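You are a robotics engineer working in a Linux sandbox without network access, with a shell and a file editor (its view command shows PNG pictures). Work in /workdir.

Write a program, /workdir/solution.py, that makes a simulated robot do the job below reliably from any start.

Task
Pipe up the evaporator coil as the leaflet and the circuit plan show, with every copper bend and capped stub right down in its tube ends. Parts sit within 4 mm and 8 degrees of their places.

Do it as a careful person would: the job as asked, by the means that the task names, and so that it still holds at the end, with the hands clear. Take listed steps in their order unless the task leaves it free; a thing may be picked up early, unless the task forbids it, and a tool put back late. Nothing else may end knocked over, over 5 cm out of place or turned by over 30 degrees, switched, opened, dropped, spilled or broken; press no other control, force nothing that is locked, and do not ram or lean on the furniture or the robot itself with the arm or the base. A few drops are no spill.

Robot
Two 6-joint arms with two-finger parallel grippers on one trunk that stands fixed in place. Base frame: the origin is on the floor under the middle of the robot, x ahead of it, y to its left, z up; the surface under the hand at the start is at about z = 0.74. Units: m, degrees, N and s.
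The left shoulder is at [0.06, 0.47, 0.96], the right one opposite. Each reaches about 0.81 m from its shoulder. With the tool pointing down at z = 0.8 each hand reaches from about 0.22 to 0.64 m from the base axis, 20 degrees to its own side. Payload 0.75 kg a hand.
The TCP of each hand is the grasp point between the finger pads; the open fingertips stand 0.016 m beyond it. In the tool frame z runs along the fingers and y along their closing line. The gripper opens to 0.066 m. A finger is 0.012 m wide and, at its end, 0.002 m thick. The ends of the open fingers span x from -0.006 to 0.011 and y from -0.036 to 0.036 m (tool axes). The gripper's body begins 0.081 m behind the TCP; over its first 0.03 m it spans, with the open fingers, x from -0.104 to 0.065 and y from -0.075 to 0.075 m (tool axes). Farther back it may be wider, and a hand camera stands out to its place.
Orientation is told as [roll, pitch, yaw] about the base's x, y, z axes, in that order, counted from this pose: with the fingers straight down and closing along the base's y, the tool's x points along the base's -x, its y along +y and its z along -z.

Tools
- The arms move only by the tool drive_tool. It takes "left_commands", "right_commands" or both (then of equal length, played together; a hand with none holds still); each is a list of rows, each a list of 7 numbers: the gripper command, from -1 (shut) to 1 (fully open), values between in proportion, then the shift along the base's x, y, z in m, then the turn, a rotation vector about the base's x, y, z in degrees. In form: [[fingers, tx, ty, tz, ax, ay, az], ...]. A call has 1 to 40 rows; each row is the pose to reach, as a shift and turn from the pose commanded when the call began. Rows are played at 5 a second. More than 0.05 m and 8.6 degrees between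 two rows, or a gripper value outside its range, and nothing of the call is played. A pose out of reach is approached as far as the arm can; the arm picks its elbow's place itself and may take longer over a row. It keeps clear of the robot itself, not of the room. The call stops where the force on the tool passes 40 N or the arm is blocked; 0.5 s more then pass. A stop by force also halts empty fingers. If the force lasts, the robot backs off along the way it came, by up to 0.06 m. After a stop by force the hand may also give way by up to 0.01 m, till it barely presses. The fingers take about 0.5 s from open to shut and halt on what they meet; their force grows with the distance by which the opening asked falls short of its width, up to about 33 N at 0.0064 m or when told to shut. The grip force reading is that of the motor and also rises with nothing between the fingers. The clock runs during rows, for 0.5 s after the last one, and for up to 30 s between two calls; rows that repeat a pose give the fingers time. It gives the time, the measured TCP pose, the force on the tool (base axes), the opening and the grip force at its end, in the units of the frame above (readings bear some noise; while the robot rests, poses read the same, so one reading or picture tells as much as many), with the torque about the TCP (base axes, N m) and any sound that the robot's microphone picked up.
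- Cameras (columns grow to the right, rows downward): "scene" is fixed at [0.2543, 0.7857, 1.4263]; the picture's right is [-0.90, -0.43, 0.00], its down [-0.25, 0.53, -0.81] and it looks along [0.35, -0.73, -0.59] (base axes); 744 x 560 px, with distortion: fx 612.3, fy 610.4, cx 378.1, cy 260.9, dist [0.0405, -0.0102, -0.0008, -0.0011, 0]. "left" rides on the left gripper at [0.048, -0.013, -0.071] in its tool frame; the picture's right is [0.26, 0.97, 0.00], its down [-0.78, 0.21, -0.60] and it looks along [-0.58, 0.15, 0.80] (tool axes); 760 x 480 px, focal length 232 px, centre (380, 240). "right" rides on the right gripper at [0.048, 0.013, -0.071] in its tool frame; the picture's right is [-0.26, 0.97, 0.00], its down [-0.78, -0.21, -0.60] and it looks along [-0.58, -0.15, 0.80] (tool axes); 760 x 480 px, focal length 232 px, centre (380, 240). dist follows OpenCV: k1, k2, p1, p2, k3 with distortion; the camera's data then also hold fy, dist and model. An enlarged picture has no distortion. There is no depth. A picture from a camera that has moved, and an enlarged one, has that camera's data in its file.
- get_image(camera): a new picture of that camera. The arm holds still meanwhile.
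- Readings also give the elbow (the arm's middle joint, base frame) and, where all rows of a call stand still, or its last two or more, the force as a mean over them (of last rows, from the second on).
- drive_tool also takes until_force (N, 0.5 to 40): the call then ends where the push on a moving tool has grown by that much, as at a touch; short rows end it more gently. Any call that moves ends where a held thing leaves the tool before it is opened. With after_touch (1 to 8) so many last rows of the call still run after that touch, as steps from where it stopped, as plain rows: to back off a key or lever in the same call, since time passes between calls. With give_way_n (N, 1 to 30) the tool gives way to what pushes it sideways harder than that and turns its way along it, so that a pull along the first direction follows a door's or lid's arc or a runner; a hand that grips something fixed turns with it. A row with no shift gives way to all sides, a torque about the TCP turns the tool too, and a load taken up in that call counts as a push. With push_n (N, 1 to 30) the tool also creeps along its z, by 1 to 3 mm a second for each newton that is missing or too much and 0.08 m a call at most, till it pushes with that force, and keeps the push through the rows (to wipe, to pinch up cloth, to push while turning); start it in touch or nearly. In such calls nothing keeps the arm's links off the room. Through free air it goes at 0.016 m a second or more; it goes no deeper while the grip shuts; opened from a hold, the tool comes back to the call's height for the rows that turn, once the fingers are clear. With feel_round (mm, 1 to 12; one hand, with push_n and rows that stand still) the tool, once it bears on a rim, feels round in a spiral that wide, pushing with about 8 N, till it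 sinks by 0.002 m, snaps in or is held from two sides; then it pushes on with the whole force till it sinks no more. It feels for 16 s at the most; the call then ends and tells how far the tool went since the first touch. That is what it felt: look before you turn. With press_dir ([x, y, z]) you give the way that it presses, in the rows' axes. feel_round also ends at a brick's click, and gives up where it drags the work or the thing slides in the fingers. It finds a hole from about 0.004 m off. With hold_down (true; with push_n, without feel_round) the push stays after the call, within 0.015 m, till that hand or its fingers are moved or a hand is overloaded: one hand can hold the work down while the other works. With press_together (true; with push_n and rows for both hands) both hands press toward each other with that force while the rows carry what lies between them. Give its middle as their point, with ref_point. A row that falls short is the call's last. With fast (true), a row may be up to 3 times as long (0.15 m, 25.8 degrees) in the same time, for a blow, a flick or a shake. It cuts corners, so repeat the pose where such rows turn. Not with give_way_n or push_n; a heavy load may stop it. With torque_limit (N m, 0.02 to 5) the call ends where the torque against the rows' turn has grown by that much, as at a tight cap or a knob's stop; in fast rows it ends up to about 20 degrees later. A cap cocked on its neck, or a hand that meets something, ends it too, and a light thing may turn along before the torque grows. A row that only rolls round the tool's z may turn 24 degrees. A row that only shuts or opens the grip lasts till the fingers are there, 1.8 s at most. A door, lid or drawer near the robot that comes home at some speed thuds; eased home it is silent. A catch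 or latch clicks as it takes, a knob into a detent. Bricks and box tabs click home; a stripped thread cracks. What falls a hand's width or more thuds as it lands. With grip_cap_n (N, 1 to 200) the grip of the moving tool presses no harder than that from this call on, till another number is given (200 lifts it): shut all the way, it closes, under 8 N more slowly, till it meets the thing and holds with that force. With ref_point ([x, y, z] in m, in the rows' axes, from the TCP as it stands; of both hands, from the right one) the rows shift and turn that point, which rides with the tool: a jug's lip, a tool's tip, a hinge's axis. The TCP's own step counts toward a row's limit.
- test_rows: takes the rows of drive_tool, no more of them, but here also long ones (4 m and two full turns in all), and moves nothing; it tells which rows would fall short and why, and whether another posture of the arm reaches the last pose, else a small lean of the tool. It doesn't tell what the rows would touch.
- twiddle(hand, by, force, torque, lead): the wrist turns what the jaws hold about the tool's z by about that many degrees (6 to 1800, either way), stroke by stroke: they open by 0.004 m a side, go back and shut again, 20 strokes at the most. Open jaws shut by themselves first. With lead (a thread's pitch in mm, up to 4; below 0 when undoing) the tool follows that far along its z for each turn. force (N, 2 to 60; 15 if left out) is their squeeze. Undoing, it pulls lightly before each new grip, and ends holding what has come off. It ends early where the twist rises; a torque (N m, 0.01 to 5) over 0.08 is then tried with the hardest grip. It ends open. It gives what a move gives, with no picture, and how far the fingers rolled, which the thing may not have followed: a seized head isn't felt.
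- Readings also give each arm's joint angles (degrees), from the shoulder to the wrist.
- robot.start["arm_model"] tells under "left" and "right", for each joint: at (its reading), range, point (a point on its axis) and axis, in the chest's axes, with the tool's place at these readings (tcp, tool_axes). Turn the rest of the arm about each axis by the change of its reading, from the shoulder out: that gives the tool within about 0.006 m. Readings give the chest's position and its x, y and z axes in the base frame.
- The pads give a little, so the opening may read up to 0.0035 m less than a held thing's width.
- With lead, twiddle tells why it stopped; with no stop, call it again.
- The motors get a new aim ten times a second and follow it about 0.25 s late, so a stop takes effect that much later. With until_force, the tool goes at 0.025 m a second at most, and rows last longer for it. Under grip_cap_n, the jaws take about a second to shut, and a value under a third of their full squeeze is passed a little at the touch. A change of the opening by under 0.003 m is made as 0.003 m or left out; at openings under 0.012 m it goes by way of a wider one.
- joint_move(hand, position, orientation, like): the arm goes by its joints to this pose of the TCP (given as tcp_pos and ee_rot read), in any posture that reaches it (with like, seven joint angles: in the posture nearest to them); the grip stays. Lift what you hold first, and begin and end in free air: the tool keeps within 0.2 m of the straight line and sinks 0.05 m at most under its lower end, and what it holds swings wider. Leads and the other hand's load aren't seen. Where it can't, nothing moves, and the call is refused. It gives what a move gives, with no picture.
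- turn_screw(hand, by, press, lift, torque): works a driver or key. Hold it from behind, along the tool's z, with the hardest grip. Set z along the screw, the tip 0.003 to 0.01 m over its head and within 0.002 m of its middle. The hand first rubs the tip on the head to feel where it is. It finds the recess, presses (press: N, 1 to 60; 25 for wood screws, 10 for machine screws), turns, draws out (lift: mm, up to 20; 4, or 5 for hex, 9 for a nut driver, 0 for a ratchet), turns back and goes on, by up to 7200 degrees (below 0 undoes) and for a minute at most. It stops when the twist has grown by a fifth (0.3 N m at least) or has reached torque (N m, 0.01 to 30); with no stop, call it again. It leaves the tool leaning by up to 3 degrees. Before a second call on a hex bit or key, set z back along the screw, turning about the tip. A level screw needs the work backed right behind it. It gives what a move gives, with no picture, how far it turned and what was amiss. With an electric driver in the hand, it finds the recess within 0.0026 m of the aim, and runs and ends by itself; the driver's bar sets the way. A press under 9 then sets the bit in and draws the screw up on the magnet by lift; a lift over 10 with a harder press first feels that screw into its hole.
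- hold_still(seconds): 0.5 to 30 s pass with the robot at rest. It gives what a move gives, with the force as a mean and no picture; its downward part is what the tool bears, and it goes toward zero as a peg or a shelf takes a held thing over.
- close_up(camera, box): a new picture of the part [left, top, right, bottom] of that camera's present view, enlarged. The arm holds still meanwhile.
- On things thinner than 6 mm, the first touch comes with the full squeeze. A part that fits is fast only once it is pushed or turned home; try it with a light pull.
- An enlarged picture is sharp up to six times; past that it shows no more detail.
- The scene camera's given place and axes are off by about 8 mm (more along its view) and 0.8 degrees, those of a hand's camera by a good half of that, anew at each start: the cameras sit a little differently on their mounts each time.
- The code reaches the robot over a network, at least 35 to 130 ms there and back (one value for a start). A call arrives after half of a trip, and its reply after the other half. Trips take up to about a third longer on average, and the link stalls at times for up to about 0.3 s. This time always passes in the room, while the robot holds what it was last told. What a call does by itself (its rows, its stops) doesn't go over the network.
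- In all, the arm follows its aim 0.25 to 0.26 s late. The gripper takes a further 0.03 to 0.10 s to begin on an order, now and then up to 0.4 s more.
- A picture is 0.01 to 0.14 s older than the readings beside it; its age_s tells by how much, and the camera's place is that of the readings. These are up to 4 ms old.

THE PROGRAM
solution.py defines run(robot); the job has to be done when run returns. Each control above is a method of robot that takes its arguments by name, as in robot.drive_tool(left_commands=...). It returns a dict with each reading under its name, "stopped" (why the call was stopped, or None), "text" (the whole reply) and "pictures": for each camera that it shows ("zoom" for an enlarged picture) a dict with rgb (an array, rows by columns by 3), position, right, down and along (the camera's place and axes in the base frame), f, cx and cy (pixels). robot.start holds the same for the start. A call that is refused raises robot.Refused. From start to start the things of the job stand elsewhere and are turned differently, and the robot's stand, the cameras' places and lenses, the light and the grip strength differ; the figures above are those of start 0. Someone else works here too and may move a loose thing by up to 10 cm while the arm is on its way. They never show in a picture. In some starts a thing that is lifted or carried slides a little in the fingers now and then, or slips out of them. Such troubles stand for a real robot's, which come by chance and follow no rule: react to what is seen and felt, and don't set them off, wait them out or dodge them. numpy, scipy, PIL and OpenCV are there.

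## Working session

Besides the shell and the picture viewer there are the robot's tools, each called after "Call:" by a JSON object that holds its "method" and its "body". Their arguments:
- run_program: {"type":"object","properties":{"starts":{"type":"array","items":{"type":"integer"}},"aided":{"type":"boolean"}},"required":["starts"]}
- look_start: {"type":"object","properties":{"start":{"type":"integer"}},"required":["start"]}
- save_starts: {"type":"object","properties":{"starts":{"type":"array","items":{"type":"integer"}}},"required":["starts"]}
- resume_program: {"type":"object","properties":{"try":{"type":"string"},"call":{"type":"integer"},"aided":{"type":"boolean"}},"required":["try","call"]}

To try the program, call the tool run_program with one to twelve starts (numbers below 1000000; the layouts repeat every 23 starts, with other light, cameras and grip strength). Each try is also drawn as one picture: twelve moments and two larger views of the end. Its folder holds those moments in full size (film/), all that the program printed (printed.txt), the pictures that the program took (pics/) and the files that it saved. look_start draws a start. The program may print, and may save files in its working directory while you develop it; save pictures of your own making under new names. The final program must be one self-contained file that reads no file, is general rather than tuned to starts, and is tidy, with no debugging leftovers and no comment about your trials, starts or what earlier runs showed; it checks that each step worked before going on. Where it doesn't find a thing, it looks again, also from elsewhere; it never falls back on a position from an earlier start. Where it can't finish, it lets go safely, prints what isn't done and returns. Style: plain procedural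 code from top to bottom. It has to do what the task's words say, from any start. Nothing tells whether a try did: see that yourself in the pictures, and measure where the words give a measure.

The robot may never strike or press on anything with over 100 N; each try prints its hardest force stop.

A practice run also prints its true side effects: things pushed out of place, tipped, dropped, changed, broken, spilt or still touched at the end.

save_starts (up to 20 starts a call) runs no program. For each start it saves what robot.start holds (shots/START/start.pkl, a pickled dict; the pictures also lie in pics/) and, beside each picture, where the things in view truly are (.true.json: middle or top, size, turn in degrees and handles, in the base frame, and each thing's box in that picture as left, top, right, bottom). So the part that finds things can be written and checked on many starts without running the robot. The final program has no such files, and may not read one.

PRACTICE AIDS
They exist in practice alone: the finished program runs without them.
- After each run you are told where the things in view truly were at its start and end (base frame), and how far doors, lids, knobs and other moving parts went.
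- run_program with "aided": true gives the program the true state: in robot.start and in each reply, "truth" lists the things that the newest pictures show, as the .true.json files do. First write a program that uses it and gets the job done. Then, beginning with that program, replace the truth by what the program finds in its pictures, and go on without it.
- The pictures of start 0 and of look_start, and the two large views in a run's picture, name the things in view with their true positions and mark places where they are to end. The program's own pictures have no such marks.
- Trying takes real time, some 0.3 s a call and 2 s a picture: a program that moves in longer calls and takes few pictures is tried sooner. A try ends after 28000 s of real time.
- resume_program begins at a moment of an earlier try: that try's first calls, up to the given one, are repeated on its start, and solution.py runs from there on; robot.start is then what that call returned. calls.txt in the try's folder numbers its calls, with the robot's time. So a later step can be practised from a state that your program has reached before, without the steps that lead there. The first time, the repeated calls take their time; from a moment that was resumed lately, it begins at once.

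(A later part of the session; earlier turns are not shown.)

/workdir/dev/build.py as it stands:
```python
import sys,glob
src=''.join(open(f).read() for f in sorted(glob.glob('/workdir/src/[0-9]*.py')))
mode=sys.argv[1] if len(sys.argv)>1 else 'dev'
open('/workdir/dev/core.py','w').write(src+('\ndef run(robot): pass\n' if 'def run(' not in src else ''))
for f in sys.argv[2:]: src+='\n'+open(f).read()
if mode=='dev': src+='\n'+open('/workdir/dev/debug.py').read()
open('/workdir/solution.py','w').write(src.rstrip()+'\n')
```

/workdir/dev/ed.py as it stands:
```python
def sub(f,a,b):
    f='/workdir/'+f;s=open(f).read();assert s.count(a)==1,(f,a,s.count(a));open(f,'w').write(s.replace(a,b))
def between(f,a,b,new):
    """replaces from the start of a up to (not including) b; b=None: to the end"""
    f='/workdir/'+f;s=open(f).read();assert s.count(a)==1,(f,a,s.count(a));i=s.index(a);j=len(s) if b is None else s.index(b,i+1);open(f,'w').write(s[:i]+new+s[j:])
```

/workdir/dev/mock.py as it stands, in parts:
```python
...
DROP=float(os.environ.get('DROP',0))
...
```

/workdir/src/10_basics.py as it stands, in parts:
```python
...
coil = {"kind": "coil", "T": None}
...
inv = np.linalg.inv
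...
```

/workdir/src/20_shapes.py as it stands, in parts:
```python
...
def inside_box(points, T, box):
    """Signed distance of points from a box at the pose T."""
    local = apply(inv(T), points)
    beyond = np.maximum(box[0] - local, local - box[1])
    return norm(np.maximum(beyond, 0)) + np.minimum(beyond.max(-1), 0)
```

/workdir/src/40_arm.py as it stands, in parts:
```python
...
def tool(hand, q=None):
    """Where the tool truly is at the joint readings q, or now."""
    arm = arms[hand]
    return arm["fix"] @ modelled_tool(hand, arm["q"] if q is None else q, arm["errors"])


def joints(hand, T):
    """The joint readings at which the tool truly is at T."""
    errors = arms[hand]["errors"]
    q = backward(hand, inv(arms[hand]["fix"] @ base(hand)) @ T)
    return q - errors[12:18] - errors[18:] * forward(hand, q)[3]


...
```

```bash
    places = np.mgrid[0.15:0.85:0.006, -0.75:0.75:0.006, TABLE + 0.007:MOUTH + 0.06:0.009].reshape(3, -1).T
    places = places[on_table(places) & (support(places, colours[-1]) > 0.45 * max(len(views), 3))]
    if not len(places):
        return
    axes = Rotation.from_quat(rng.normal(size=(20000, 4))).as_matrix()
    axes[::2] = about(2, rng.uniform(0, 2 * np.pi, 10000)) @ about(0, np.pi / 2)
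    T = pose(axes, rng.choice(places, 20000)) @ shift(-rng.choice(points[colours == colours[-1]], 20000))
    for scale in np.geomspace(1, 0.15, 8):
        at = apply(T, points)
        score = sum(support(at[:, colours == colour], colour).sum(1) for colour in set(colours))
        best = T[np.argsort(2 * ramp(distance(at, around), 0.004, 0).sum(1) - score)[:100]]
        steps = rng.normal(size=(50, 100, 6)) * spread(0.003, 12) * scale
        T = np.concatenate([best, *(best @ motion(step, top(kind) / 2) for step in steps)])
    part = dict(kind=kind, T=best[0])
    result = best_match(views, [part], [(best[0], shift(middle(part)), spread(0.003, 6))])
    if result["count"] > 40 and result["share"] > 0.6:
        parts.append(part)


def is_gone(views, part):
    found, in_sight = zip(*(edges(view, [part], 0.004) for view in views))
    return sum(len(one["offset"]) for one in found) < 0.3 * sum(in_sight) - 5


def find_parts(robot):
    """Looks for the parts whose place isn't known: where one was last seen, then all over the table."""
    rounds = [(hand, [np.r_[place[:2], TABLE + 0.06]] * 3, 0.22) for place in last_seen[::-1]
              for hand in sorted(SIDE, key=lambda hand: norm(place - shoulder(hand)))]
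    for spots in ([[0, 0.35], [-0.2, 0.25]], [[0, 0.1], [-0.2, 0.05], [-0.1, 0.2]], [[0.1, 0.3], [0, 0.5], [-0.2, 0.4]]):
        rounds += [(hand, [apply(coil["T"], [x, side * y, -0.1]) for x, y in spots], 0.33) for hand, side in SIDE.items()]
    for hand, spots, near in rounds:
        if not missing():
            break
        park(robot, OTHER[hand])
        arms[hand]["asked"], views, used = WIDE, [], []
        for spot in spots:
            if new_vantage(robot, hand, spot, near, near + 0.1, used if len(spots) > 2 else []):
                views.append(look(robot, hand))
        if len(views) < 2:
            continue
        parts[:] = [part for part in parts if not is_gone(views, part)]
        if set(missing()) & set(SPAN):
            find_block(views, SIDE[hand])
        for kind in set(missing()) - set(SPAN):
            spot_stubs(views, kind)
        for kind in missing() if len(spots) > 2 else []:
            spot_fallen(views, kind)
    last_seen.clear()


''')
open('/workdir/src/70_pick.py','w').write('''# ---------------------------------------------------------------- choosing grasps

GAP = 0.012                 # how much wider than a part the fingers open
RISE = 0.038                # how far a part is lifted straight up
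BACK = 0.04                 # from how far the fingers come straight at a part
HANDOVER_COST = 8
grasp_sets = {}


def width(kind):
    return 2 * TUBE if kind in SPAN else 0.021


def directions(count):
    z, angle = np.linspace(-1, 1, count), np.arange(count) * np.pi * (3 - 5 ** 0.5)
    return np.c_[np.sqrt(1 - z * z) * np.cos(angle), np.sqrt(1 - z * z) * np.sin(angle), z]


def holds(kind):
    """Where a part can be held: the place, the tube's direction and width, and how far that is off the top."""
    if kind in SPAN:
        shape = SHAPES[kind][0]
        return [(shape["centres"][k], shape["axes"][k], 2 * TUBE, abs(k - 11) / 6)
                for k in (2, 4, 6, 7, 9, 11, 13, 15, 16, 18, 20)]
    return [(z * UP, UP, across, off) for z, across, off in ((0.05, 0.021, 0), (0.04, 0.021, 0.7), (0.016, 2 * TUBE, 1.5))]


def grasps(kind):
    """Tool poses in a part's frame that hold it, how poor each is for pushing, and how much of the top it covers."""
    if kind not in grasp_sets:
        found = []
        for place, tangent, across, off in holds(kind):
            balls = hand_balls("left", across + 0.004)
            for side, shallow in ((1, 0), (-1, 0), (1, 1), (-1, 1)):
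                z = directions(300 if shallow else 900)
                z = z[np.abs(z @ tangent) < (0.8 if kind in SPAN else 0.998)]
                y = side * unit(np.cross(z, tangent))
                axes = np.stack([np.cross(y, z), y, z], -1)
                poses = pose(axes, place - axes @ [0.003, 0, 0.0115 if shallow else 0.002])
                askew = np.arccos(np.abs(y[:, 1])) * (kind in SPAN)
                poor = off ** 2 + 2 * askew ** 2 + 0.5 * (z @ tangent) ** 2 + 5 * shallow
                gaps = cKDTree(beads(kind)).query(apply(poses, balls[:, :3]), distance_upper_bound=0.06)[0]
                free = (gaps - TUBE - balls[:, 3]).min(1) > 0.001
                found.append((poses[free], poor[free], np.full(free.sum(), (1.5 - off) ** 2)))
        grasp_sets[kind] = [np.concatenate(column) for column in zip(*found)]
    return grasp_sets[kind]


def pose_costs(hand, part, poses):
    """How hard it is to come to tool poses that hold the part, and to lift it; infinite where it can't be."""
    costs = np.full(len(poses), np.inf)
    effort = np.max([strain(hand, T) for T in (poses, raised(poses, RISE), backed(poses, BACK))], 0)
    some = np.isfinite(effort) & (poses[:, 2, 2] < 0.1)
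    if some.any():
        room = np.min([clearance(hand, backed(poses[some], by), obstacles(part), width(part["kind"]) + GAP)
                       for by in (0, 0.012)], 0)
        lean = np.arccos(np.clip(-poses[some, 2, 2], -1, 1))
        costs[some] = np.where(room > 0, effort[some] + 0.5 * lean ** 2 + 4 * ramp(room, 0.008, 0) ** 2, np.inf)
    return costs


def seat_costs(hand, part, ends, poses):
    """The cost of seating the part, for each of its like poses and each of these grasps."""
    homes = raised(alike(part["kind"], seat(ends)), -0.003)
    return pose_costs(hand, part, (homes[:, None] @ poses).reshape(-1, 4, 4)).reshape(len(homes), -1)


def meeting_poses(hand):
    """Easy tool poses in the free air between the arms."""
    T = pose(Rotation.from_quat(rng.normal(size=(12000, 4))).as_matrix(),
             rng.uniform([0.3, -0.1, 0.88], [0.42, 0.1, 1.02], (12000, 3)))
    return T[(strain(hand, T) < 0.5) & (T[:, 2, 2] < 0.2) & (SIDE[hand] * T[:, 1, 2] < 0)]


def plan_handover(giver, part, ends, held, held_costs):
    """The cost, the giver's grasp (one of held), the taker's grasp and the part's pose of the best handover."""
    taker, (poses, poor, covers) = OTHER[giver], grasps(part["kind"])
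    costs = np.minimum(poor + seat_costs(taker, part, ends, poses).min(0), 2 * HANDOVER_COST + 0.3 * poor + 3 * covers)
    a, b = (rng.choice(len(c), 6000, p=(1 + c - c.min()) ** -3 / ((1 + c - c.min()) ** -3).sum()) for c in (held_costs, costs))
    a, b = np.unique([a, b], axis=1)
    own, balls = (hand_balls(hand, width(part["kind"]) + GAP / 2) for hand in (giver, taker))
    between = inv(held[a]) @ poses[b]
    room = (distance(apply(between, balls[:, :3]), (trees(own[:, :3], own[:, 3]), [])) - balls[:, 3]
            - 0.1 * np.maximum(-balls[:, 2], 0)).min(1)
    pair_costs = np.where(room > 0.004, held_costs[a] + costs[b] + 6 * ramp(room, 0.018, 0.002) ** 2, np.inf)
    best, places = (np.inf, None, None, None), meeting_poses(giver)
    for k in np.argsort(pair_costs)[:150]:
        if pair_costs[k] >= best[0]:
            break
        taking = places @ between[k]
        total = pair_costs[k] + sum(strain(hand, T) + strain(hand, backed(T, BACK)) + 0.1 * norm(joints(hand, T)[:, 3::2]) ** 2
                                    for hand, T in ((giver, places), (taker, taking)))
        for n in np.argsort(total)[:3]:
            if (total[n] < best[0] and clearance(taker, taking[n], obstacles(part, (giver, places[n])), width(part["kind"]) + GAP) > 0.002
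                    and min(clearance(hand, T, obstacles(part)) for hand, T in ((giver, places[n]), (taker, taking[n]))) > 0.05):
                best = total[n], held[a[k]], poses[b[k]], places[n] @ inv(held[a[k]])
    return best


def plan_pick(part, ends):
    """The cost, the hand and the grasp with which the part is best picked for these tube ends."""
    (poses, poor, _), options, reached = grasps(part["kind"]), [(np.inf, None, None)], []
    for hand in SIDE:
        costs = pose_costs(hand, part, part["T"] @ poses)
        some = np.isfinite(costs)
        if some.any():
            direct = costs[some] + poor[some] + seat_costs(hand, part, ends, poses[some]).min(0)
            options.append((direct.min(), hand, poses[some][direct.argmin()]))
            reached.append((hand, poses[some], costs[some] + 0.3 * poor[some]))
    for hand, held, costs in reached:
        if HANDOVER_COST + costs.min() < min(option[0] for option in options):
            cost, grasp, _, _ = plan_handover(hand, part, ends, held, costs)
            options.append((HANDOVER_COST + cost, hand, grasp))
    return min(options, key=lambda option: option[0])


def candidates(kind, ends):
    """The loose parts of a kind, the best for these tube ends first.

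    The parts and the open places are paired from left to right; of a block's bends the nearest goes first.
    """
    loose = sorted((part for part in parts if part["kind"] == kind and not part.get("ends")),
                   key=lambda part: -part["T"][1, 3])
    further_left = sum(seat(other)[1, 3] > seat(ends)[1, 3] for wanted, other in to_do() if wanted == kind)
    paired = loose[min(further_left, len(loose) - 1):][:1]
    return sorted(loose, key=lambda part: (depth_in(part, ends) <= 0, part["T"][2, 3] < MOUTH - 0.03, bool(part.get("block")),
                                           part.get("block", part) is not paired[0].get("block", paired[0]), part["T"][0, 3]))


def to_do():
    return [(kind, ends) for kind, ends in PLAN if all(part.get("ends") != ends for part in parts)]


# ---------------------------------------------------------------- handling the parts

def sight(robot, hand, part):
    """Sees where the part is that the hand reaches for."""
    if holder():
        return measure(robot, part)
    views = [look(robot, hand)]
    if part.get("block"):
        block = part["block"]
        best_match(views, with_bends(block), [(block["T"], block["T"], spread(0.004, [0.6, 0.6, 1]))])
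    upright = tilt(part) < 0.05 and part["T"][2, 3] < TABLE + 0.004
    sigma = spread(0.001, 1.5) if part.get("block") else spread([0.004, 0.004, 0.002], 0.5 if upright else 3)
    result = best_match(views, [part], [(part["T"], shift(middle(part)), sigma)])
    if result["count"] < 10 or result["share"] < 0.45:
        lose(part)
        raise Setback("a part isn't where it was")


def take_hold(robot, hand, part, grasp):
    """Brings the open fingers round the part, watching it on the way, and shuts them."""
    arm = arms[hand]
    arm["asked"] = width(part["kind"]) + GAP
    travel(robot, hand, [backed(part["T"] @ grasp, BACK)])
    for away in (0.022, 0):
        sight(robot, hand, part)
        move(robot, hand, backed(part["T"] @ grasp, away), 0.005)
    sight(robot, hand, part)
    settle(robot, hand, part["T"] @ grasp, [0.002, 0.0015, 0.002])
    if norm(difference(tool(hand), part["T"] @ grasp)[:3]) > 0.006:
        raise Setback("the fingers don't get round the part")
    set_fingers(robot, hand, SHUT)
    if not 0.006 < arm["opening"] < width(part["kind"]) + 0.003:
        if not holder():
            lose(part)
        raise Setback("the fingers missed the part")
    arms[OTHER[hand]]["holds"], arm["holds"] = None, part
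    part.pop("block", None)
    part.update(grip=inv(tool(hand)) @ part["T"], sunk_to=0)


def let_go(robot, hand, kind):
    arms[hand]["holds"] = None
    set_fingers(robot, hand, width(kind) + GAP)
    move(robot, hand, backed(tool(hand), BACK), 0.005)


def fetch(robot, kind, ends):
    """Takes hold of a part for these tube ends, and lifts it unless it is in them."""
    if last_seen or not candidates(kind, ends):
        find_parts(robot)
    for part in candidates(kind, ends):
        cost, hand, grasp = plan_pick(part, ends)
        if np.isfinite(cost):
            park(robot, OTHER[hand])
            take_hold(robot, hand, part, grasp)
            if depth_in(part, ends) <= 0:
                move(robot, hand, raised(tool(hand), RISE), 0.003)
            return
    raise Setback(f"no {kind} part can be taken")


def hand_over(robot, part, ends):
    giver = holder()
    cost, held, grasp, place = plan_handover(giver, part, ends, inv(part["grip"])[None], np.zeros(1))
    if not np.isfinite(cost):
        raise Setback("the other hand can't take the part over")
    park(robot, OTHER[giver])
    travel(robot, giver, [place @ held])
    take_hold(robot, OTHER[giver], part, grasp)
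    let_go(robot, giver, part["kind"])


def home_of(part, ends):
    """The part's pose in these tube ends that its holder reaches best, or None."""
    costs = seat_costs(holder(), part, ends, inv(part["grip"])[None])[:, 0]
    return alike(part["kind"], seat(ends))[costs.argmin()] if np.isfinite(costs.min()) else None


def lead_in(robot, part, ends):
    """Carries the held part over its tube ends and lowers its feet into them."""
    for _ in range(3):
        if home_of(part, ends) is None:
            hand_over(robot, part, ends)
    hand, home = holder(), home_of(part, ends)
    if home is None:
        raise Setback("no grasp gets the part to its place")
    park(robot, OTHER[hand])
    travel(robot, hand, [raised(home, RISE) @ inv(part["grip"])])
    watch(robot, OTHER[hand], part, raised(home, DEPTH / 2))
    measure(robot, part)
    for _ in range(4):
        for height in (0.013, 0.005):
            move(robot, hand, raised(home, DEPTH + height) @ inv(part["grip"]), 0.004)
        measure(robot, part)
        if off_centre(part, ends) < 0.0015:
            break
    for height in (0.001, -0.003):
        move(robot, hand, raised(home, DEPTH + height) @ inv(part["grip"]), 0.002, touching=True)
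    press(robot, hand, raised(home, DEPTH / 2) @ inv(part["grip"]), 3)
    measure(robot, part, raised(home, DEPTH / 2))
    if depth_in(part, ends) <= 0:
        raise Setback("the part missed its tube ends")


def upright(part, ends):
    """The pose right down in these tube ends that is nearest to the part's pose."""
    homes = alike(part["kind"], seat(ends))
    home = homes[norm(difference(homes, part["T"])[:, 3:]).argmin()]
    return home if part["kind"] in SPAN else home @ level(np.zeros(3), difference(part["T"], home)[5])


def is_down(part, ends, slack=1):
    return depth_in(part, ends) > DEPTH - 0.0015 * slack and tilt(part) < np.radians(3.5) * slack


def push_home(robot, part, ends):
    """Pushes the held part down, a little harder each time, till it is seen to be right down and upright."""
    hand = holder()
    for hardest in (19, 22, 25):
        goal = upright(part, ends) @ inv(part["grip"])
        for force in np.linspace(5, hardest, 4):
            press(robot, hand, goal, force)
            if tool(hand)[2, 3] < goal[2, 3] - 0.0025:
                break
        press(robot, hand, tool(hand), 0)
        measure(robot, part, upright(part, ends))
        if depth_in(part, ends) <= 0:
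            raise Setback("the part came out of its tube ends")
        if is_down(part, ends):
            return


def back_out(robot):
    """Gets both hands away from whatever they are close to, an empty hand first."""
    for hand in sorted(SIDE, key=lambda hand: hand == holder()):
        arm = arms[hand]
        if clearance(hand, tool(hand), surroundings(hand), load=arm["holds"]) < 0.012:
            if hand != holder():
                set_fingers(robot, hand, max(arm["asked"], arm["opening"] + 0.006, 0.02).clip(SHUT, WIDE))
            move(robot, hand, raised(tool(hand), 0.025) if hand == holder() else backed(tool(hand), BACK), 0.004)


''')
open('/workdir/src/90_run.py','w').write('''# ---------------------------------------------------------------- the whole job

def install(robot, kind, ends, slack):
    """Gets a part into these tube ends, lets go of it and checks that it is right down."""
    if not holder():
        fetch(robot, kind, ends)
    part = arms[holder()]["holds"]
    if depth_in(part, ends) > 0:
        watch(robot, OTHER[holder()], part, part["T"])
    else:
        lead_in(robot, part, ends)
    push_home(robot, part, ends)
    let_go(robot, holder(), kind)
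    part["sunk_to"] = MOUTH + 0.001
    measure(robot, part, upright(part, ends))
    if not is_down(part, ends, slack):
        raise Setback("the part isn't right down yet")
    part["ends"] = ends


def pipe_up(robot):
    """Works through the plan in its order, trying each step again after a setback."""
    setbacks = 0
    while to_do():
        try:
            if setbacks:
                back_out(robot)
            install(robot, *to_do()[0], slack=1.25 if setbacks < 3 else 1.8)
            setbacks = 0
        except (Setback, robot.Refused) as trouble:
            setbacks += 1
            if setbacks > 9:
                raise
            print(f"Trying again: {trouble}.")


def run(robot):
    set_up(robot)
    try:
        find_coil(robot)
        for hand in SIDE:
            park(robot, OTHER[hand])
            learn_arm(robot, hand)
        find_parts(robot)
        pipe_up(robot)
        for hand in SIDE:
            park(robot, hand)
    except (Setback, robot.Refused) as trouble:
        print(f"Giving up: {trouble}.")
    for kind, ends in to_do():
        print(f"Not done: the {kind} part in the tube ends {ends}.")
''')
sub('src/70_pick.py','max(arm["asked"], arm["opening"] + 0.006, 0.02).clip(SHUT, WIDE)','max(arm["asked"], width("red") + 0.006)')
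EOF
python3 /tmp/ed1.py
cat > dev/debug.py <<'EOF'
# ---- development only
import pickle as _pickle, time as _time
np.set_printoptions(precision=2,suppress=True,linewidth=200)
_t0=_time.time();_st=dict(n=0,calls=0,truth=None,time=0)
_logf=open('log.txt','w')
def log(*a):
    print('[%d c%d t%.0f r%.0f]'%(_st['n'],_st['calls'],_st['time'],_time.time()-_t0),*a,file=_logf,flush=True)
MM=np.r_[[1e3]*3,[57.3]*3]
def state(): return dict(coil=coil,blocks=blocks,parts=parts,arms=arms,last_seen=last_seen,gains={c:(v['gain'],v['T']) for c,v in cameras.items()})
def snap(name,views,**extra):
    _pickle.dump(dict(state(),views=[{k:x for k,x in v.items() if k not in('image','like','arms')} for v in views],**extra),open('s%04d_%s.pkl'%(_st['calls'],name),'wb'))
class _Robot:
    def __init__(s,r): s.r=r;s.start=r.start;s.Refused=r.Refused
    def __getattr__(s,name):
        def call(**kw):
            r=getattr(s.r,name)(**kw);_st['calls']+=1;_st['time']=r.get('time',_st['time']);_st['last']=r if 'left_opening' in r else _st.get('last')
            if r.get('truth'): _st['truth']=r['truth']
            if name in('get_image','close_up'): _st['pic']=r['pictures']['zoom' if name=='close_up' else kw['camera']]
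            if r.get('stopped') or name not in('drive_tool','get_image','close_up'): log(name,'STOP' if r.get('stopped') else '',r['text'][:400].replace('\n',' | '))
            elif name=='drive_tool' and any(w in r['text'] for w in('sound','short','thud','click')): log('TEXT',' | '.join(l for l in r['text'].split('\n') if not l.startswith(('left_','right_','chest')))[:600])
            return r
        return call
_photo=photo
def photo(robot,camera,at=None,size=0.2):
    v=_photo(robot,camera,at,size);p=_st['pic'];v['camera']=camera;v['file']='p%04d_%s.jpg'%(_st['calls'],camera);v['pic']={k:x for k,x in p.items() if k!='rgb'}
    v['poses']={h:tool(h) for h in SIDE};cv2.imwrite(v['file'],p['rgb'][...,::-1],[cv2.IMWRITE_JPEG_QUALITY,93,cv2.IMWRITE_JPEG_SAMPLING_FACTOR,cv2.IMWRITE_JPEG_SAMPLING_FACTOR_444]);return v
_match=match
def match(views,group,frame,sigma,rough=False,move_camera=False):
    item=views[0] if move_camera else group[0];T=item['T']
    r=_match(views,group,frame,sigma,rough,move_camera)
    d=difference(inv(frame)@item['T']@inv(T)@frame,np.eye(4))
    log('    match',views[0].get('camera') if move_camera else group[0]['kind'],len(views),'rough' if rough else '',r['count'],'%.2f'%r['share'],(d*MM).round(1),'sd',np.sqrt(np.diag(r['cover'])[:6])*MM)
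    return r
_best_match=best_match
def best_match(views,group,guesses):
    before=[x['T'] for x in group+views];r=_best_match(views,group,guesses);_st['fit']=r
    snap(group[0]['kind'],views,group=group,guesses=guesses,before=before,truth=_st['truth']);return r
def _wrap(name,say):
    f=globals()[name]
    def g(*a,**kw):
        t=_time.process_time()
        try: r=f(*a,**kw)
        except Setback as e: log('SETBACK in',name,e);raise
        log(*say(r,*a,**kw),'cpu %.1f'%(_time.process_time()-t));return r
    globals()[name]=g
def _F(hand): return 'F',_st['last'][hand+'_wrist_force'],'open',arms[hand]['opening']
def _true(part):
    L=[t for t in _st['truth'] or [] if ('bend' in t['name'] or 'stub' in t['name']) and 'block' not in t['name']]
    if not L: return ()
    t=min(L,key=lambda t:norm(np.array(t['centre'])-middle(part)));return 'TRUE d',((np.array(t['centre'])-middle(part))*1e3).round(),'tilt',t['tilt'],'foot',t['foot_top_z'][0]
def _ends(): return to_do()[0][1] if to_do() else PLAN[-1][1]
def _g(g): return () if g is None else ((g[:3,3]*1e3).round(),g[:3,2],g[:3,1])
_wrap('travel',lambda r,robot,hand,goals:('  travel',hand,(r[:3,3]*1e3).round(),'q',np.degrees(arms[hand]['q']).round(),'err',(difference(tool(hand),r)*MM).round(1)))
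_wrap('move',lambda r,robot,hand,goal,*a,**k:('  move',hand,'err',(difference(tool(hand),goal)*MM).round(1),*_F(hand)))
_wrap('press',lambda r,robot,hand,goal,force:('  press',hand,round(force),'err',(difference(tool(hand),goal)*MM).round(1),*_F(hand)))
_wrap('set_fingers',lambda r,robot,hand,o:('  fingers',hand,o,*_F(hand),_st['last'][hand+'_grip_force']))
_wrap('look',lambda r,robot,hand,*a,**k:('  look',hand,r['doubt'],len(arms[hand]['sightings']),'fix',(difference(tool(hand),inv(arms[hand]['fix'])@tool(hand))*MM).round(1)))
_wrap('measure',lambda r,robot,part,home=None:(' MEAS',_st['fit']['count'],'%.2f'%_st['fit']['share'],'off %.1f z %.1f tilt %.1f'%(off_centre(part,_ends())*1e3,(part['T'][2,3]-MOUTH+DEPTH)*1e3,tilt(part)*57.3),'grip',(inv(part['grip'])[:3,3]*1e3).round(1),*_true(part)))
_wrap('sight',lambda r,robot,hand,part:(' SIGHT',_st['fit']['count'],'%.2f'%_st['fit']['share'],(part['T'][:3,3]*1e3).round(1),'tilt %.1f'%(tilt(part)*57.3),*_true(part)))
_wrap('plan_pick',lambda r,part,ends:('PICK',part['kind'],(part['T'][:3,3]*1e3).round(),ends,'%.1f'%r[0],r[1],*_g(r[2])))
_wrap('plan_handover',lambda r,giver,*a:('HANDOVER',giver,'%.1f'%r[0],*_g(r[1]),'->',*_g(r[2]),'at',*_g(r[3])[:1]))
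_wrap('watch',lambda r,robot,hand,part,T:(' watch',hand,(apply(inv(T),camera_pose(hand)[:3,3])*1e3).round()))
_wrap('find_parts',lambda r,robot:('FOUND',len(parts),'missing',missing(),[(p['kind'],(p['T'][:3,3]*1e3).round().tolist(),round(tilt(p)*57.3)) for p in parts if not p.get('ends')]))
_wrap('spot_fallen',lambda r,views,kind:(snap('fallen',views,kind=kind,truth=_st['truth']) or 'fallen',kind,missing()))
_wrap('find_block',lambda r,views,side:(snap('findblock',views,side=side,truth=_st['truth']) or 'block',side,missing()))
def _done(r,robot,kind,ends,slack):
    _st['n']+=1;p=[p for p in parts if p.get('ends')==ends][0];return 'DONE',_st['n'],kind,'z %.1f tilt %.1f'%((DEPTH-depth_in(p,ends))*1e3,tilt(p)*57.3),*_true(p)
_wrap('install',_done)
_follow=follow;_play=play;_moves=[]
def play(robot,hand,commands,**kw):
    a=arms[hand];d=dict(hand=hand,q0=a['q'],c0=backward(hand,a['command']),c=backward(hand,commands),way=a['way'],held=a['holds'] is not None,kind=_st.pop('mode','play'))
    _play(robot,hand,commands,**kw);_moves.append(dict(d,q1=a['q'],F=_st['last'][hand+'_wrist_force'],call=_st['calls']))
def follow(robot,hand,path,touching=False,**kw):
    _st['mode']='touch' if touching else 'free';_follow(robot,hand,path,touching,**kw);_moves[-1]['goal']=path[-1]
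_run=run
def run(robot):
    try: _run(_Robot(robot));log('end')
    except Exception:
        import traceback;log(traceback.format_exc());print('CRASH',traceback.format_exc()[-400:])
    _pickle.dump(_moves,open('moves.pkl','wb'))
EOF
cat > /tmp/ed2.py <<'EOF'
import sys; sys.path.insert(0,'/workdir/dev')
from ed import *
f='dev/mock.py'
sub(f,"yellow=(235,190,45))","yellow=(235,190,45),brass=(150,120,50))")
sub(f,"image=np.zeros((H*k,Wd*k),np.uint8))","arms=np.zeros((H*k,Wd*k),np.uint8))")
sub(f,"p['T']=W.seat(p['kind'],[divmod","p['T']=W.seat([divmod")
sub(f,"W.seat(k,e)","W.seat(e)")
sub(f,"W.norm(X-W.PAD).min()<.0095","W.norm((X-[.003,0,.006])*[1,1,.7]).min()<.0095")
sub(f,"""                    p['T']=T@p['grip']
""","""                    p['T']=T@p['grip']
                    low=W.MOUTH-W.DEPTH-p['T'][2,3]
                    if 0<low<.03 and W.inside_box(p['T'][:3,3],W.coil['T'],W.COIL_BOX)<.009: p['T']=W.raised(p['T'],low);a['q']=W.joints(h,W.raised(T,low*.9));T=W.tool(h);p['grip']=W.inv(T)@p['T']
""")
sub(f,"W.obstacles(h,[p for p in W.parts if W.norm(W.apply(p['T'],W.beads(p['kind']))-T[:3,3]).min()<.02])","W.obstacles(min(W.parts,key=lambda p:W.norm(W.apply(p['T'],W.beads(p['kind']))-T[:3,3]).min()),(W.OTHER[h],W.tool(W.OTHER[h])))")
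f='dev/off.py'
between(f,'def picture','def overlay','''def load(run,name):
    run=run if run[0]=='/' else glob.glob(f'/workdir/runs/{run}')[0];s=pickle.load(open(sorted(glob.glob(f'{run}/s{name}*.pkl'))[-1],'rb'))
    coil.update(s['coil']);blocks[:]=s['blocks'];parts[:]=s['parts'];arms.clear();arms.update(s['arms'])
    for c,(g,T) in s['gains'].items(): cameras[c]=dict(gain=g,T=T)
    views=[]
    for v in s['views']:
        p=dict(v['pic'],rgb=cv2.imread(f"{run}/{v['file']}")[...,::-1]);w=dict(view_of(p,cameras[v['camera']]['gain'],v['T']),**v)
        w['arms']=arm_depths(dict(w,T=v['poses'][v['camera']]@mount(v['camera']) if v['camera'] in arms else v['T']),w['image'].shape[:2],v['poses']);views.append(w)
    return views,s
''')
EOF
python3 /tmp/ed2.py && python3 dev/build.py dev && (timeout 560 python3 dev/mock.py 0 2>&1 | tail -30); grep -E "PICK|HAND|DONE|SETB|FOUND" /tmp/mock0/log.txt | cut -c1-260
```

```text
released short [[-1.1, -2.5, -11.3], [-1.2, -2.5, -12.7]]
Trying again: the part came out of its tube ends.
Trying again: the part came out of its tube ends.
Trying again: the part came out of its tube ends.
Trying again: the part came out of its tube ends.
Trying again: the part came out of its tube ends.
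Trying again: the part came out of its tube ends.
COLLISION right -0.0011 [ 0.61 -0.14  0.86] t 676
COLLISION right -0.0011 [ 0.61 -0.14  0.86] t 677
COLLISION right -0.0013 [ 0.61 -0.14  0.86] t 678
COLLISION right -0.0018 [ 0.61 -0.14  0.86] t 678
Trying again: the part came out of its tube ends.
COLLISION right -0.0015 [ 0.61 -0.14  0.86] t 679
Trying again: the part came out of its tube ends.
Trying again: the part came out of its tube ends.
Giving up: the part came out of its tube ends.
Not done: the short part in the tube ends [(0, 5), (0, 6)].
Not done: the short part in the tube ends [(2, 1), (2, 2)].
Not done: the short part in the tube ends [(0, 4), (1, 4)].
Not done: the short part in the tube ends [(0, 3), (1, 3)].
Not done: the short part in the tube ends [(0, 0), (1, 0)].
Not done: the short part in the tube ends [(1, 5), (2, 5)].
Not done: the short part in the tube ends [(1, 7), (2, 7)].
Not done: the long part in the tube ends [(1, 2), (2, 3)].
Not done: the long part in the tube ends [(1, 6), (0, 7)].
Not done: the blue part in the tube ends [(1, 1)].
Not done: the blue part in the tube ends [(2, 6)].
Not done: the red part in the tube ends [(2, 4)].
Not done: the red part in the tube ends [(2, 0)].
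MOCK 0 0 seated 0 sim 834 pics 179 real 49
[0 c55 t143 r10] FOUND 14 missing [] [('short', [668.0, 292.0, 748.0], 0), ('short', [619.0, 287.0, 748.0], 0), ('short', [569.0, 282.0, 748.0], 0), ('short', [519.0, 277.0, 749.0], 0), ('short', [469.0, 272.0, 749.0], 0), ('red', [352.0, 354.0, 740.0], 0), ('
[0 c55 t143 r11] PICK short [469. 272. 749.] [(0, 1), (0, 2)] 1.0 left [13.  0. 49.] [-0.65 -0.29 -0.7 ] [-0.12  0.95 -0.28] cpu 1.1
[0 c85 t191 r13] SETBACK in install the part came out of its tube ends
[0 c107 t224 r15] SETBACK in install the part came out of its tube ends
[0 c129 t257 r17] SETBACK in install the part came out of its tube ends
[0 c151 t290 r19] SETBACK in install the part came out of its tube ends
[0 c173 t323 r20] SETBACK in install the part came out of its tube ends
[0 c195 t356 r22] SETBACK in install the part came out of its tube ends
[0 c196 t358 r22] HANDOVER left 3.4 [13.  0.  3.] [-0.66 -0.28 -0.7 ] [-0.12  0.96 -0.27] -> [-17.   1.  47.] [ 0.74 -0.48 -0.47] [ 0.35  0.87 -0.35] at [ 360.   38. 1012.] cpu 0.4
[1 c237 t423 r25] DONE 1 short z 0.6 tilt 1.0 cpu 3.5
[1 c237 t423 r26] PICK short [ 446. -354.  750.] [(0, 5), (0, 6)] 0.5 right [-13.   0.  49.] [ 0.43 -0.25 -0.87] [-0.09 -0.97  0.23] cpu 0.8
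[1 c269 t477 r29] SETBACK in install the part came out of its tube ends
[1 c291 t510 r30] SETBACK in install the part came out of its tube ends
[1 c313 t543 r32] SETBACK in install the part came out of its tube ends
[1 c335 t577 r34] SETBACK in install the part came out of its tube ends
[1 c358 t613 r35] SETBACK in install the part came out of its tube ends
[1 c380 t646 r37] SETBACK in install the part came out of its tube ends
[1 c402 t678 r39] SETBACK in install the part came out of its tube ends
[1 c403 t681 r41] HANDOVER right 17.0 [-13.  -2.  10.] [ 0.44 -0.26 -0.86] [-0.1  -0.97  0.24] -> [24. -0. 34.] [-0.77  0.02 -0.64] [-0.02 -1.   -0.  ] at [360. -79. 950.] cpu 1.7
[1 c420 t712 r43] HANDOVER left 1.0 [24. -0. 34.] [-0.77  0.02 -0.64] [-0.02 -1.   -0.  ] -> [-21.   1.  44.] [ 0.53 -0.21 -0.82] [-0.15 -0.98  0.15] at [373. -76. 931.] cpu 0.9
[1 c457 t768 r45] SETBACK in install the part came out of its tube ends
[1 c479 t801 r47] SETBACK in install the part came out of its tube ends
[1 c501 t834 r49] SETBACK in install the part came out of its tube ends
```

```bash
cd /workdir && cat > /tmp/ed2.py <<'EOF'
import sys; sys.path.insert(0,'/workdir/dev')
from ed import *
f='dev/mock.py'
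between(f,"                    p['T']=T@p['grip']\n                    low","                    if DROP","""                    old=p['T'];p['T']=T@p['grip']
                    if max(old[2,3],p['T'][2,3])<W.MOUTH-.002 and W.inside_box(old[:3,3],W.coil['T'],W.COIL_BOX)<.02 and old[2,3]>.85:
                        p['T']=old.copy();p['T'][2,3]=max((T@p['grip'])[2,3],W.MOUTH-W.DEPTH);a['q']=W.joints(h,p['T']@W.inv(p['grip']));T=W.tool(h)
""")
EOF
python3 /tmp/ed2.py && python3 dev/build.py dev && export OMP_NUM_THREADS=1 OPENBLAS_NUM_THREADS=1; (timeout 560 python3 dev/mock.py 0 2>&1 | tail -30) & (timeout 560 python3 dev/mock.py 5 2>&1 | tail -30) ; wait; grep -E "PICK|HAND|SETB" /tmp/mock0/log.txt | cut -c1-220
```

```text
released short [[0.7, 0.6, -12.0], [0.6, 0.6, -11.9]]
released short [[0.4, -0.2, -11.9], [0.5, -0.2, -12.1]]
released short [[0.6, 0.4, -11.9], [0.5, 0.4, -11.9]]
released short [[-0.1, -0.5, -12.1], [-0.1, -0.1, -11.9]]
released short [[0.3, 0.4, -12.1], [0.3, 0.5, -11.9]]
released short [[0.9, 1.1, -12.0], [0.9, 1.0, -12.0]]
released short [[0.4, -0.6, -11.9], [0.4, -0.4, -11.9]]
released short [[0.3, -0.2, -12.0], [0.3, -0.5, -12.0]]
released long [[1.1, -0.5, -11.9], [1.2, -0.6, -12.0]]
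released long [[0.5, -0.4, -11.8], [0.5, -0.4, -12.1]]
released blue [[0.8, 0.7, -12.0]]
released blue [[0.6, -1.3, -12.0]]
released red [[0.5, -0.0, -12.0]]
released red [[0.4, 0.8, -11.9]]
MOCK 0 0 seated 14 sim 1039 pics 199 real 67
released short [[0.1, 0.0, -11.7], [-0.1, 0.0, -12.2]]
released short [[1.0, -0.8, -12.0], [1.2, -0.8, -12.0]]
released short [[-0.1, 0.3, -12.0], [0.1, 0.3, -12.0]]
released short [[0.1, 0.4, -12.2], [0.1, 0.6, -11.8]]
released short [[-1.0, -0.5, -12.3], [-0.9, -0.4, -11.7]]
released short [[0.1, 0.7, -12.0], [0.1, 0.4, -12.0]]
released short [[-0.1, 0.1, -11.8], [-0.1, -0.0, -12.2]]
released short [[-0.0, 0.1, -11.9], [-0.0, -0.1, -12.1]]
released long [[0.4, 1.0, -12.1], [0.2, 1.2, -11.9]]
released long [[0.2, -0.3, -11.7], [0.0, -0.4, -12.3]]
Trying again: no grasp gets the part to its place.
Trying again: no grasp gets the part to its place.
Trying again: the part can't be made out.
Trying again: no grasp gets the part to its place.
Trying again: no grasp gets the part to its place.
Trying again: the other hand can't take the part over.
Trying again: no grasp gets the part to its place.
Trying again: no grasp gets the part to its place.
Trying again: the other hand can't take the part over.
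Giving up: no grasp gets the part to its place.
Not done: the blue part in the tube ends [(1, 1)].
Not done: the blue part in the tube ends [(2, 6)].
Not done: the red part in the tube ends [(2, 4)].
Not done: the red part in the tube ends [(2, 0)].
MOCK 5 0 seated 10 sim 1656 pics 306 real 201
[0 c55 t143 r11] PICK short [469. 272. 749.] [(0, 1), (0, 2)] 1.0 left [13.  0. 49.] [-0.65 -0.29 -0.7 ] [-0.12  0.95 -0.28] cpu 1.1
[1 c91 t198 r15] PICK short [ 446. -354.  750.] [(0, 5), (0, 6)] 0.6 right [-13.   0.  49.] [ 0.43 -0.25 -0.87] [-0.09 -0.97  0.23] cpu 0.8
[2 c129 t260 r18] PICK short [520. 277. 746.] [(2, 1), (2, 2)] 0.2 left [ 3.  0. 52.] [-0.31 -0.1  -0.94] [-0.    0.99 -0.11] cpu 0.7
[3 c167 t322 r21] PICK short [569. 283. 746.] [(0, 4), (1, 4)] 3.2 left [18. -1. 47.] [-0.8   0.27 -0.54] [-0.19 -0.96 -0.19] cpu 0.5
[4 c206 t390 r26] PICK short [618. 286. 748.] [(0, 3), (1, 3)] 2.4 left [13. -0. 48.] [-0.82  0.09 -0.57] [0.04 0.99 0.09] cpu 0.4
[5 c247 t465 r29] PICK short [669. 293. 749.] [(0, 0), (1, 0)] 1.0 left [ 8.  1. 52.] [-0.53 -0.2  -0.82] [ 0.08 -0.98  0.19] cpu 0.3
[6 c284 t527 r33] PICK short [ 498. -356.  747.] [(1, 5), (2, 5)] 0.2 right [-3. -0. 52.] [ 0.3   0.04 -0.95] [-0.   -1.   -0.04] cpu 0.8
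[7 c324 t601 r37] PICK short [ 548. -356.  747.] [(1, 7), (2, 7)] 0.0 right [-3. -0. 53.] [-0.05  0.05 -1.  ] [-0.   -1.   -0.05] cpu 0.7
[8 c363 t674 r41] PICK long [ 597. -356.  747.] [(1, 2), (2, 3)] 0.7 right [-12.   0.  62.] [ 0.6  -0.02 -0.8 ] [ 0.01  1.   -0.02] cpu 1.1
[9 c400 t733 r46] PICK long [ 647. -353.  747.] [(1, 6), (0, 7)] 0.4 right [ 3.  1. 63.] [ 0.07 -0.31 -0.95] [-0.    0.95 -0.31] cpu 0.5
[10 c437 t788 r49] PICK blue [ 320. -181.  741.] [(1, 1)] 1.5 left [ 0. -1. 54.] [ 0.35 -0.58 -0.73] [ 0.86  0.51 -0.  ] cpu 0.7
[11 c474 t845 r54] PICK blue [ 465. -447.  741.] [(2, 6)] 0.5 right [ 2. -2. 52.] [-0.05  0.05 -1.  ] [ 0.68  0.74 -0.  ] cpu 2.3
[12 c511 t903 r58] PICK red [312. 133. 741.] [(2, 4)] 0.8 left [-1. -0. 53.] [-0.64 -0.18 -0.75] [ 0.27 -0.96 -0.  ] cpu 1.2
[13 c548 t962 r64] PICK red [352. 354. 740.] [(2, 0)] 0.5 left [-0.  3. 52.] [ 0.01 -0.09 -1.  ] [-1.   -0.09  0.  ] cpu 2.1
```

```bash
cd /workdir && grep -E "PICK|HAND|SETB" /tmp/mock5/log.txt | sed -E 's/ +/ /g' | cut -c1-220 | head -24
```

```text
[0 c50 t124 r12] PICK short [464. 456. 751.] [(0, 1), (0, 2)] 0.1 left [ 3. 0. 52.] [-0.2 -0.12 -0.97] [-0. 0.99 -0.12] cpu 1.4
[1 c87 t183 r15] PICK short [ 496. -187. 751.] [(0, 5), (0, 6)] 2.2 right [-21. 1. 43.] [ 0.65 -0.47 -0.59] [-0.34 -0.88 0.34] cpu 0.6
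[2 c139 t264 r20] PICK short [509. 479. 747.] [(2, 1), (2, 2)] 0.0 left [ 3. 0. 53.] [ 0. 0. -1.] [0. 1. 0.] cpu 1.1
[3 c176 t326 r23] PICK short [554. 503. 747.] [(0, 4), (1, 4)] 0.4 left [13. -0. 50.] [-0.38 0.19 -0.9 ] [0.07 0.98 0.18] cpu 0.7
[4 c215 t397 r27] PICK short [598. 525. 748.] [(0, 3), (1, 3)] 0.2 left [ 4. -0. 52.] [-0.35 0.09 -0.93] [0. 1. 0.1] cpu 0.6
[5 c272 t499 r32] PICK short [642. 548. 748.] [(0, 0), (1, 0)] 0.5 left [ 3. 0. 52.] [-0.22 -0.35 -0.91] [-0. 0.93 -0.36] cpu 0.4
[6 c311 t569 r35] PICK short [ 547. -178. 747.] [(1, 5), (2, 5)] 1.3 right [-13. -0. 49.] [ 0.59 0.19 -0.78] [ 0.08 -0.98 -0.19] cpu 0.5
[7 c364 t657 r39] PICK short [ 595. -169. 747.] [(1, 7), (2, 7)] 0.8 right [-13. 0. 49.] [ 0.53 -0.21 -0.82] [-0.08 -0.98 0.2 ] cpu 0.4
[8 c405 t735 r43] PICK long [ 644. -160. 748.] [(1, 2), (2, 3)] 4.2 right [-30. 1. 49.] [ 0.82 -0.39 -0.42] [ 0.33 0.92 -0.22] cpu 0.8
[9 c444 t803 r48] PICK long [ 694. -152. 747.] [(1, 6), (0, 7)] 3.0 right [-17. 2. 59.] [ 0.12 -0.65 -0.75] [-0.25 -0.75 0.61] cpu 0.2
[10 c482 t861 r59] HANDOVER right 17.7 [ 2. 0. 53.] [ 0.3 0.04 -0.95] [-0.13 0.99 -0. ] -> [ 0. 1. 13.] [-0.23 -0.96 0.15] [-0.97 0.23 0. ] at [364. 107. 955.] cpu 7.9
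[10 c482 t861 r59] PICK blue [ 416. -190. 740.] [(1, 1)] 25.7 right [ 2. 0. 53.] [ 0.3 0.04 -0.95] [-0.13 0.99 -0. ] cpu 8.4
[10 c493 t885 r67] HANDOVER right 18.1 [ 2. 0. 53.] [ 0.3 0.04 -0.95] [-0.14 0.99 -0. ] -> [-2. 1. 13.] [ 0.93 -0.37 0.02] [-0.37 -0.93 0. ] at [283. -31. 949.] cpu 6.6
[10 c508 t912 r69] HANDOVER left 20.1 [-2. 0. 13.] [ 0.93 -0.36 0.02] [-0.36 -0.93 -0. ] -> [ 1. 3. 39.] [-0.25 -0.63 -0.74] [-0.93 0.37 0. ] at [349. -81. 998.] cpu 0.7
[10 c526 t947 r77] HANDOVER right 20.5 [ 1. 4. 40.] [-0.24 -0.64 -0.73] [-0.93 0.37 -0.02] -> [10. -7. 18.] [-0.83 0.55 0.11] [-0.56 -0.83 0. ] at [352. 33. 993.] cpu 6.7
[10 c543 t980 r78] SETBACK in install no grasp gets the part to its place
[10 c543 t980 r79] HANDOVER left 20.0 [10. -6. 19.] [-0.83 0.55 0.11] [-0.55 -0.83 -0. ] -> [-3. -4. 51.] [ 0.12 0.16 -0.98] [ 0.79 -0.61 0. ] at [417. -87. 950.] cpu 0.9
[10 c560 t1010 r87] HANDOVER right 18.5 [-3. -4. 50.] [ 0.13 0.15 -0.98] [ 0.79 -0.61 0.01] -> [ 0. 1. 13.] [-0.31 -0.93 0.22] [-0.95 0.31 0. ] at [422. 102. 949.] cpu 6.7
[10 c578 t1045 r89] HANDOVER left 20.0 [ 1. 1. 13.] [-0.31 -0.93 0.22] [-0.95 0.31 0. ] -> [-3. 2. 39.] [ 0.6 -0.3 -0.74] [-0.45 -0.89 0. ] at [338. 71. 983.] cpu 0.8
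[10 c596 t1082 r90] SETBACK in install no grasp gets the part to its place
[10 c596 t1082 r97] HANDOVER right 19.7 [-3. 2. 40.] [ 0.6 -0.3 -0.74] [-0.45 -0.89 -0.01] -> [ 1. 2. 13.] [-0.7 -0.72 -0.04] [-0.72 0.7 0. ] at [353. 121. 959.] cpu 6.7
[10 c612 t1106 r99] HANDOVER left 20.6 [ 1. 1. 14.] [-0.7 -0.72 -0.04] [-0.72 0.7 -0. ] -> [-3. 6. 50.] [ 0.15 -0.33 -0.93] [-0.91 -0.42 0. ] at [316. 21. 970.] cpu 0.9
[10 c630 t1142 r107] HANDOVER right 19.1 [-3. 7. 50.] [ 0.16 -0.33 -0.93] [-0.91 -0.42 -0.01] -> [-0. -3. 17.] [0.05 0.74 0.67] [-1. 0.07 -0. ] at [ 302. -8. 1020.] cpu 6.8
[10 c645 t1173 r109] SETBACK in measure the part can't be made out
```

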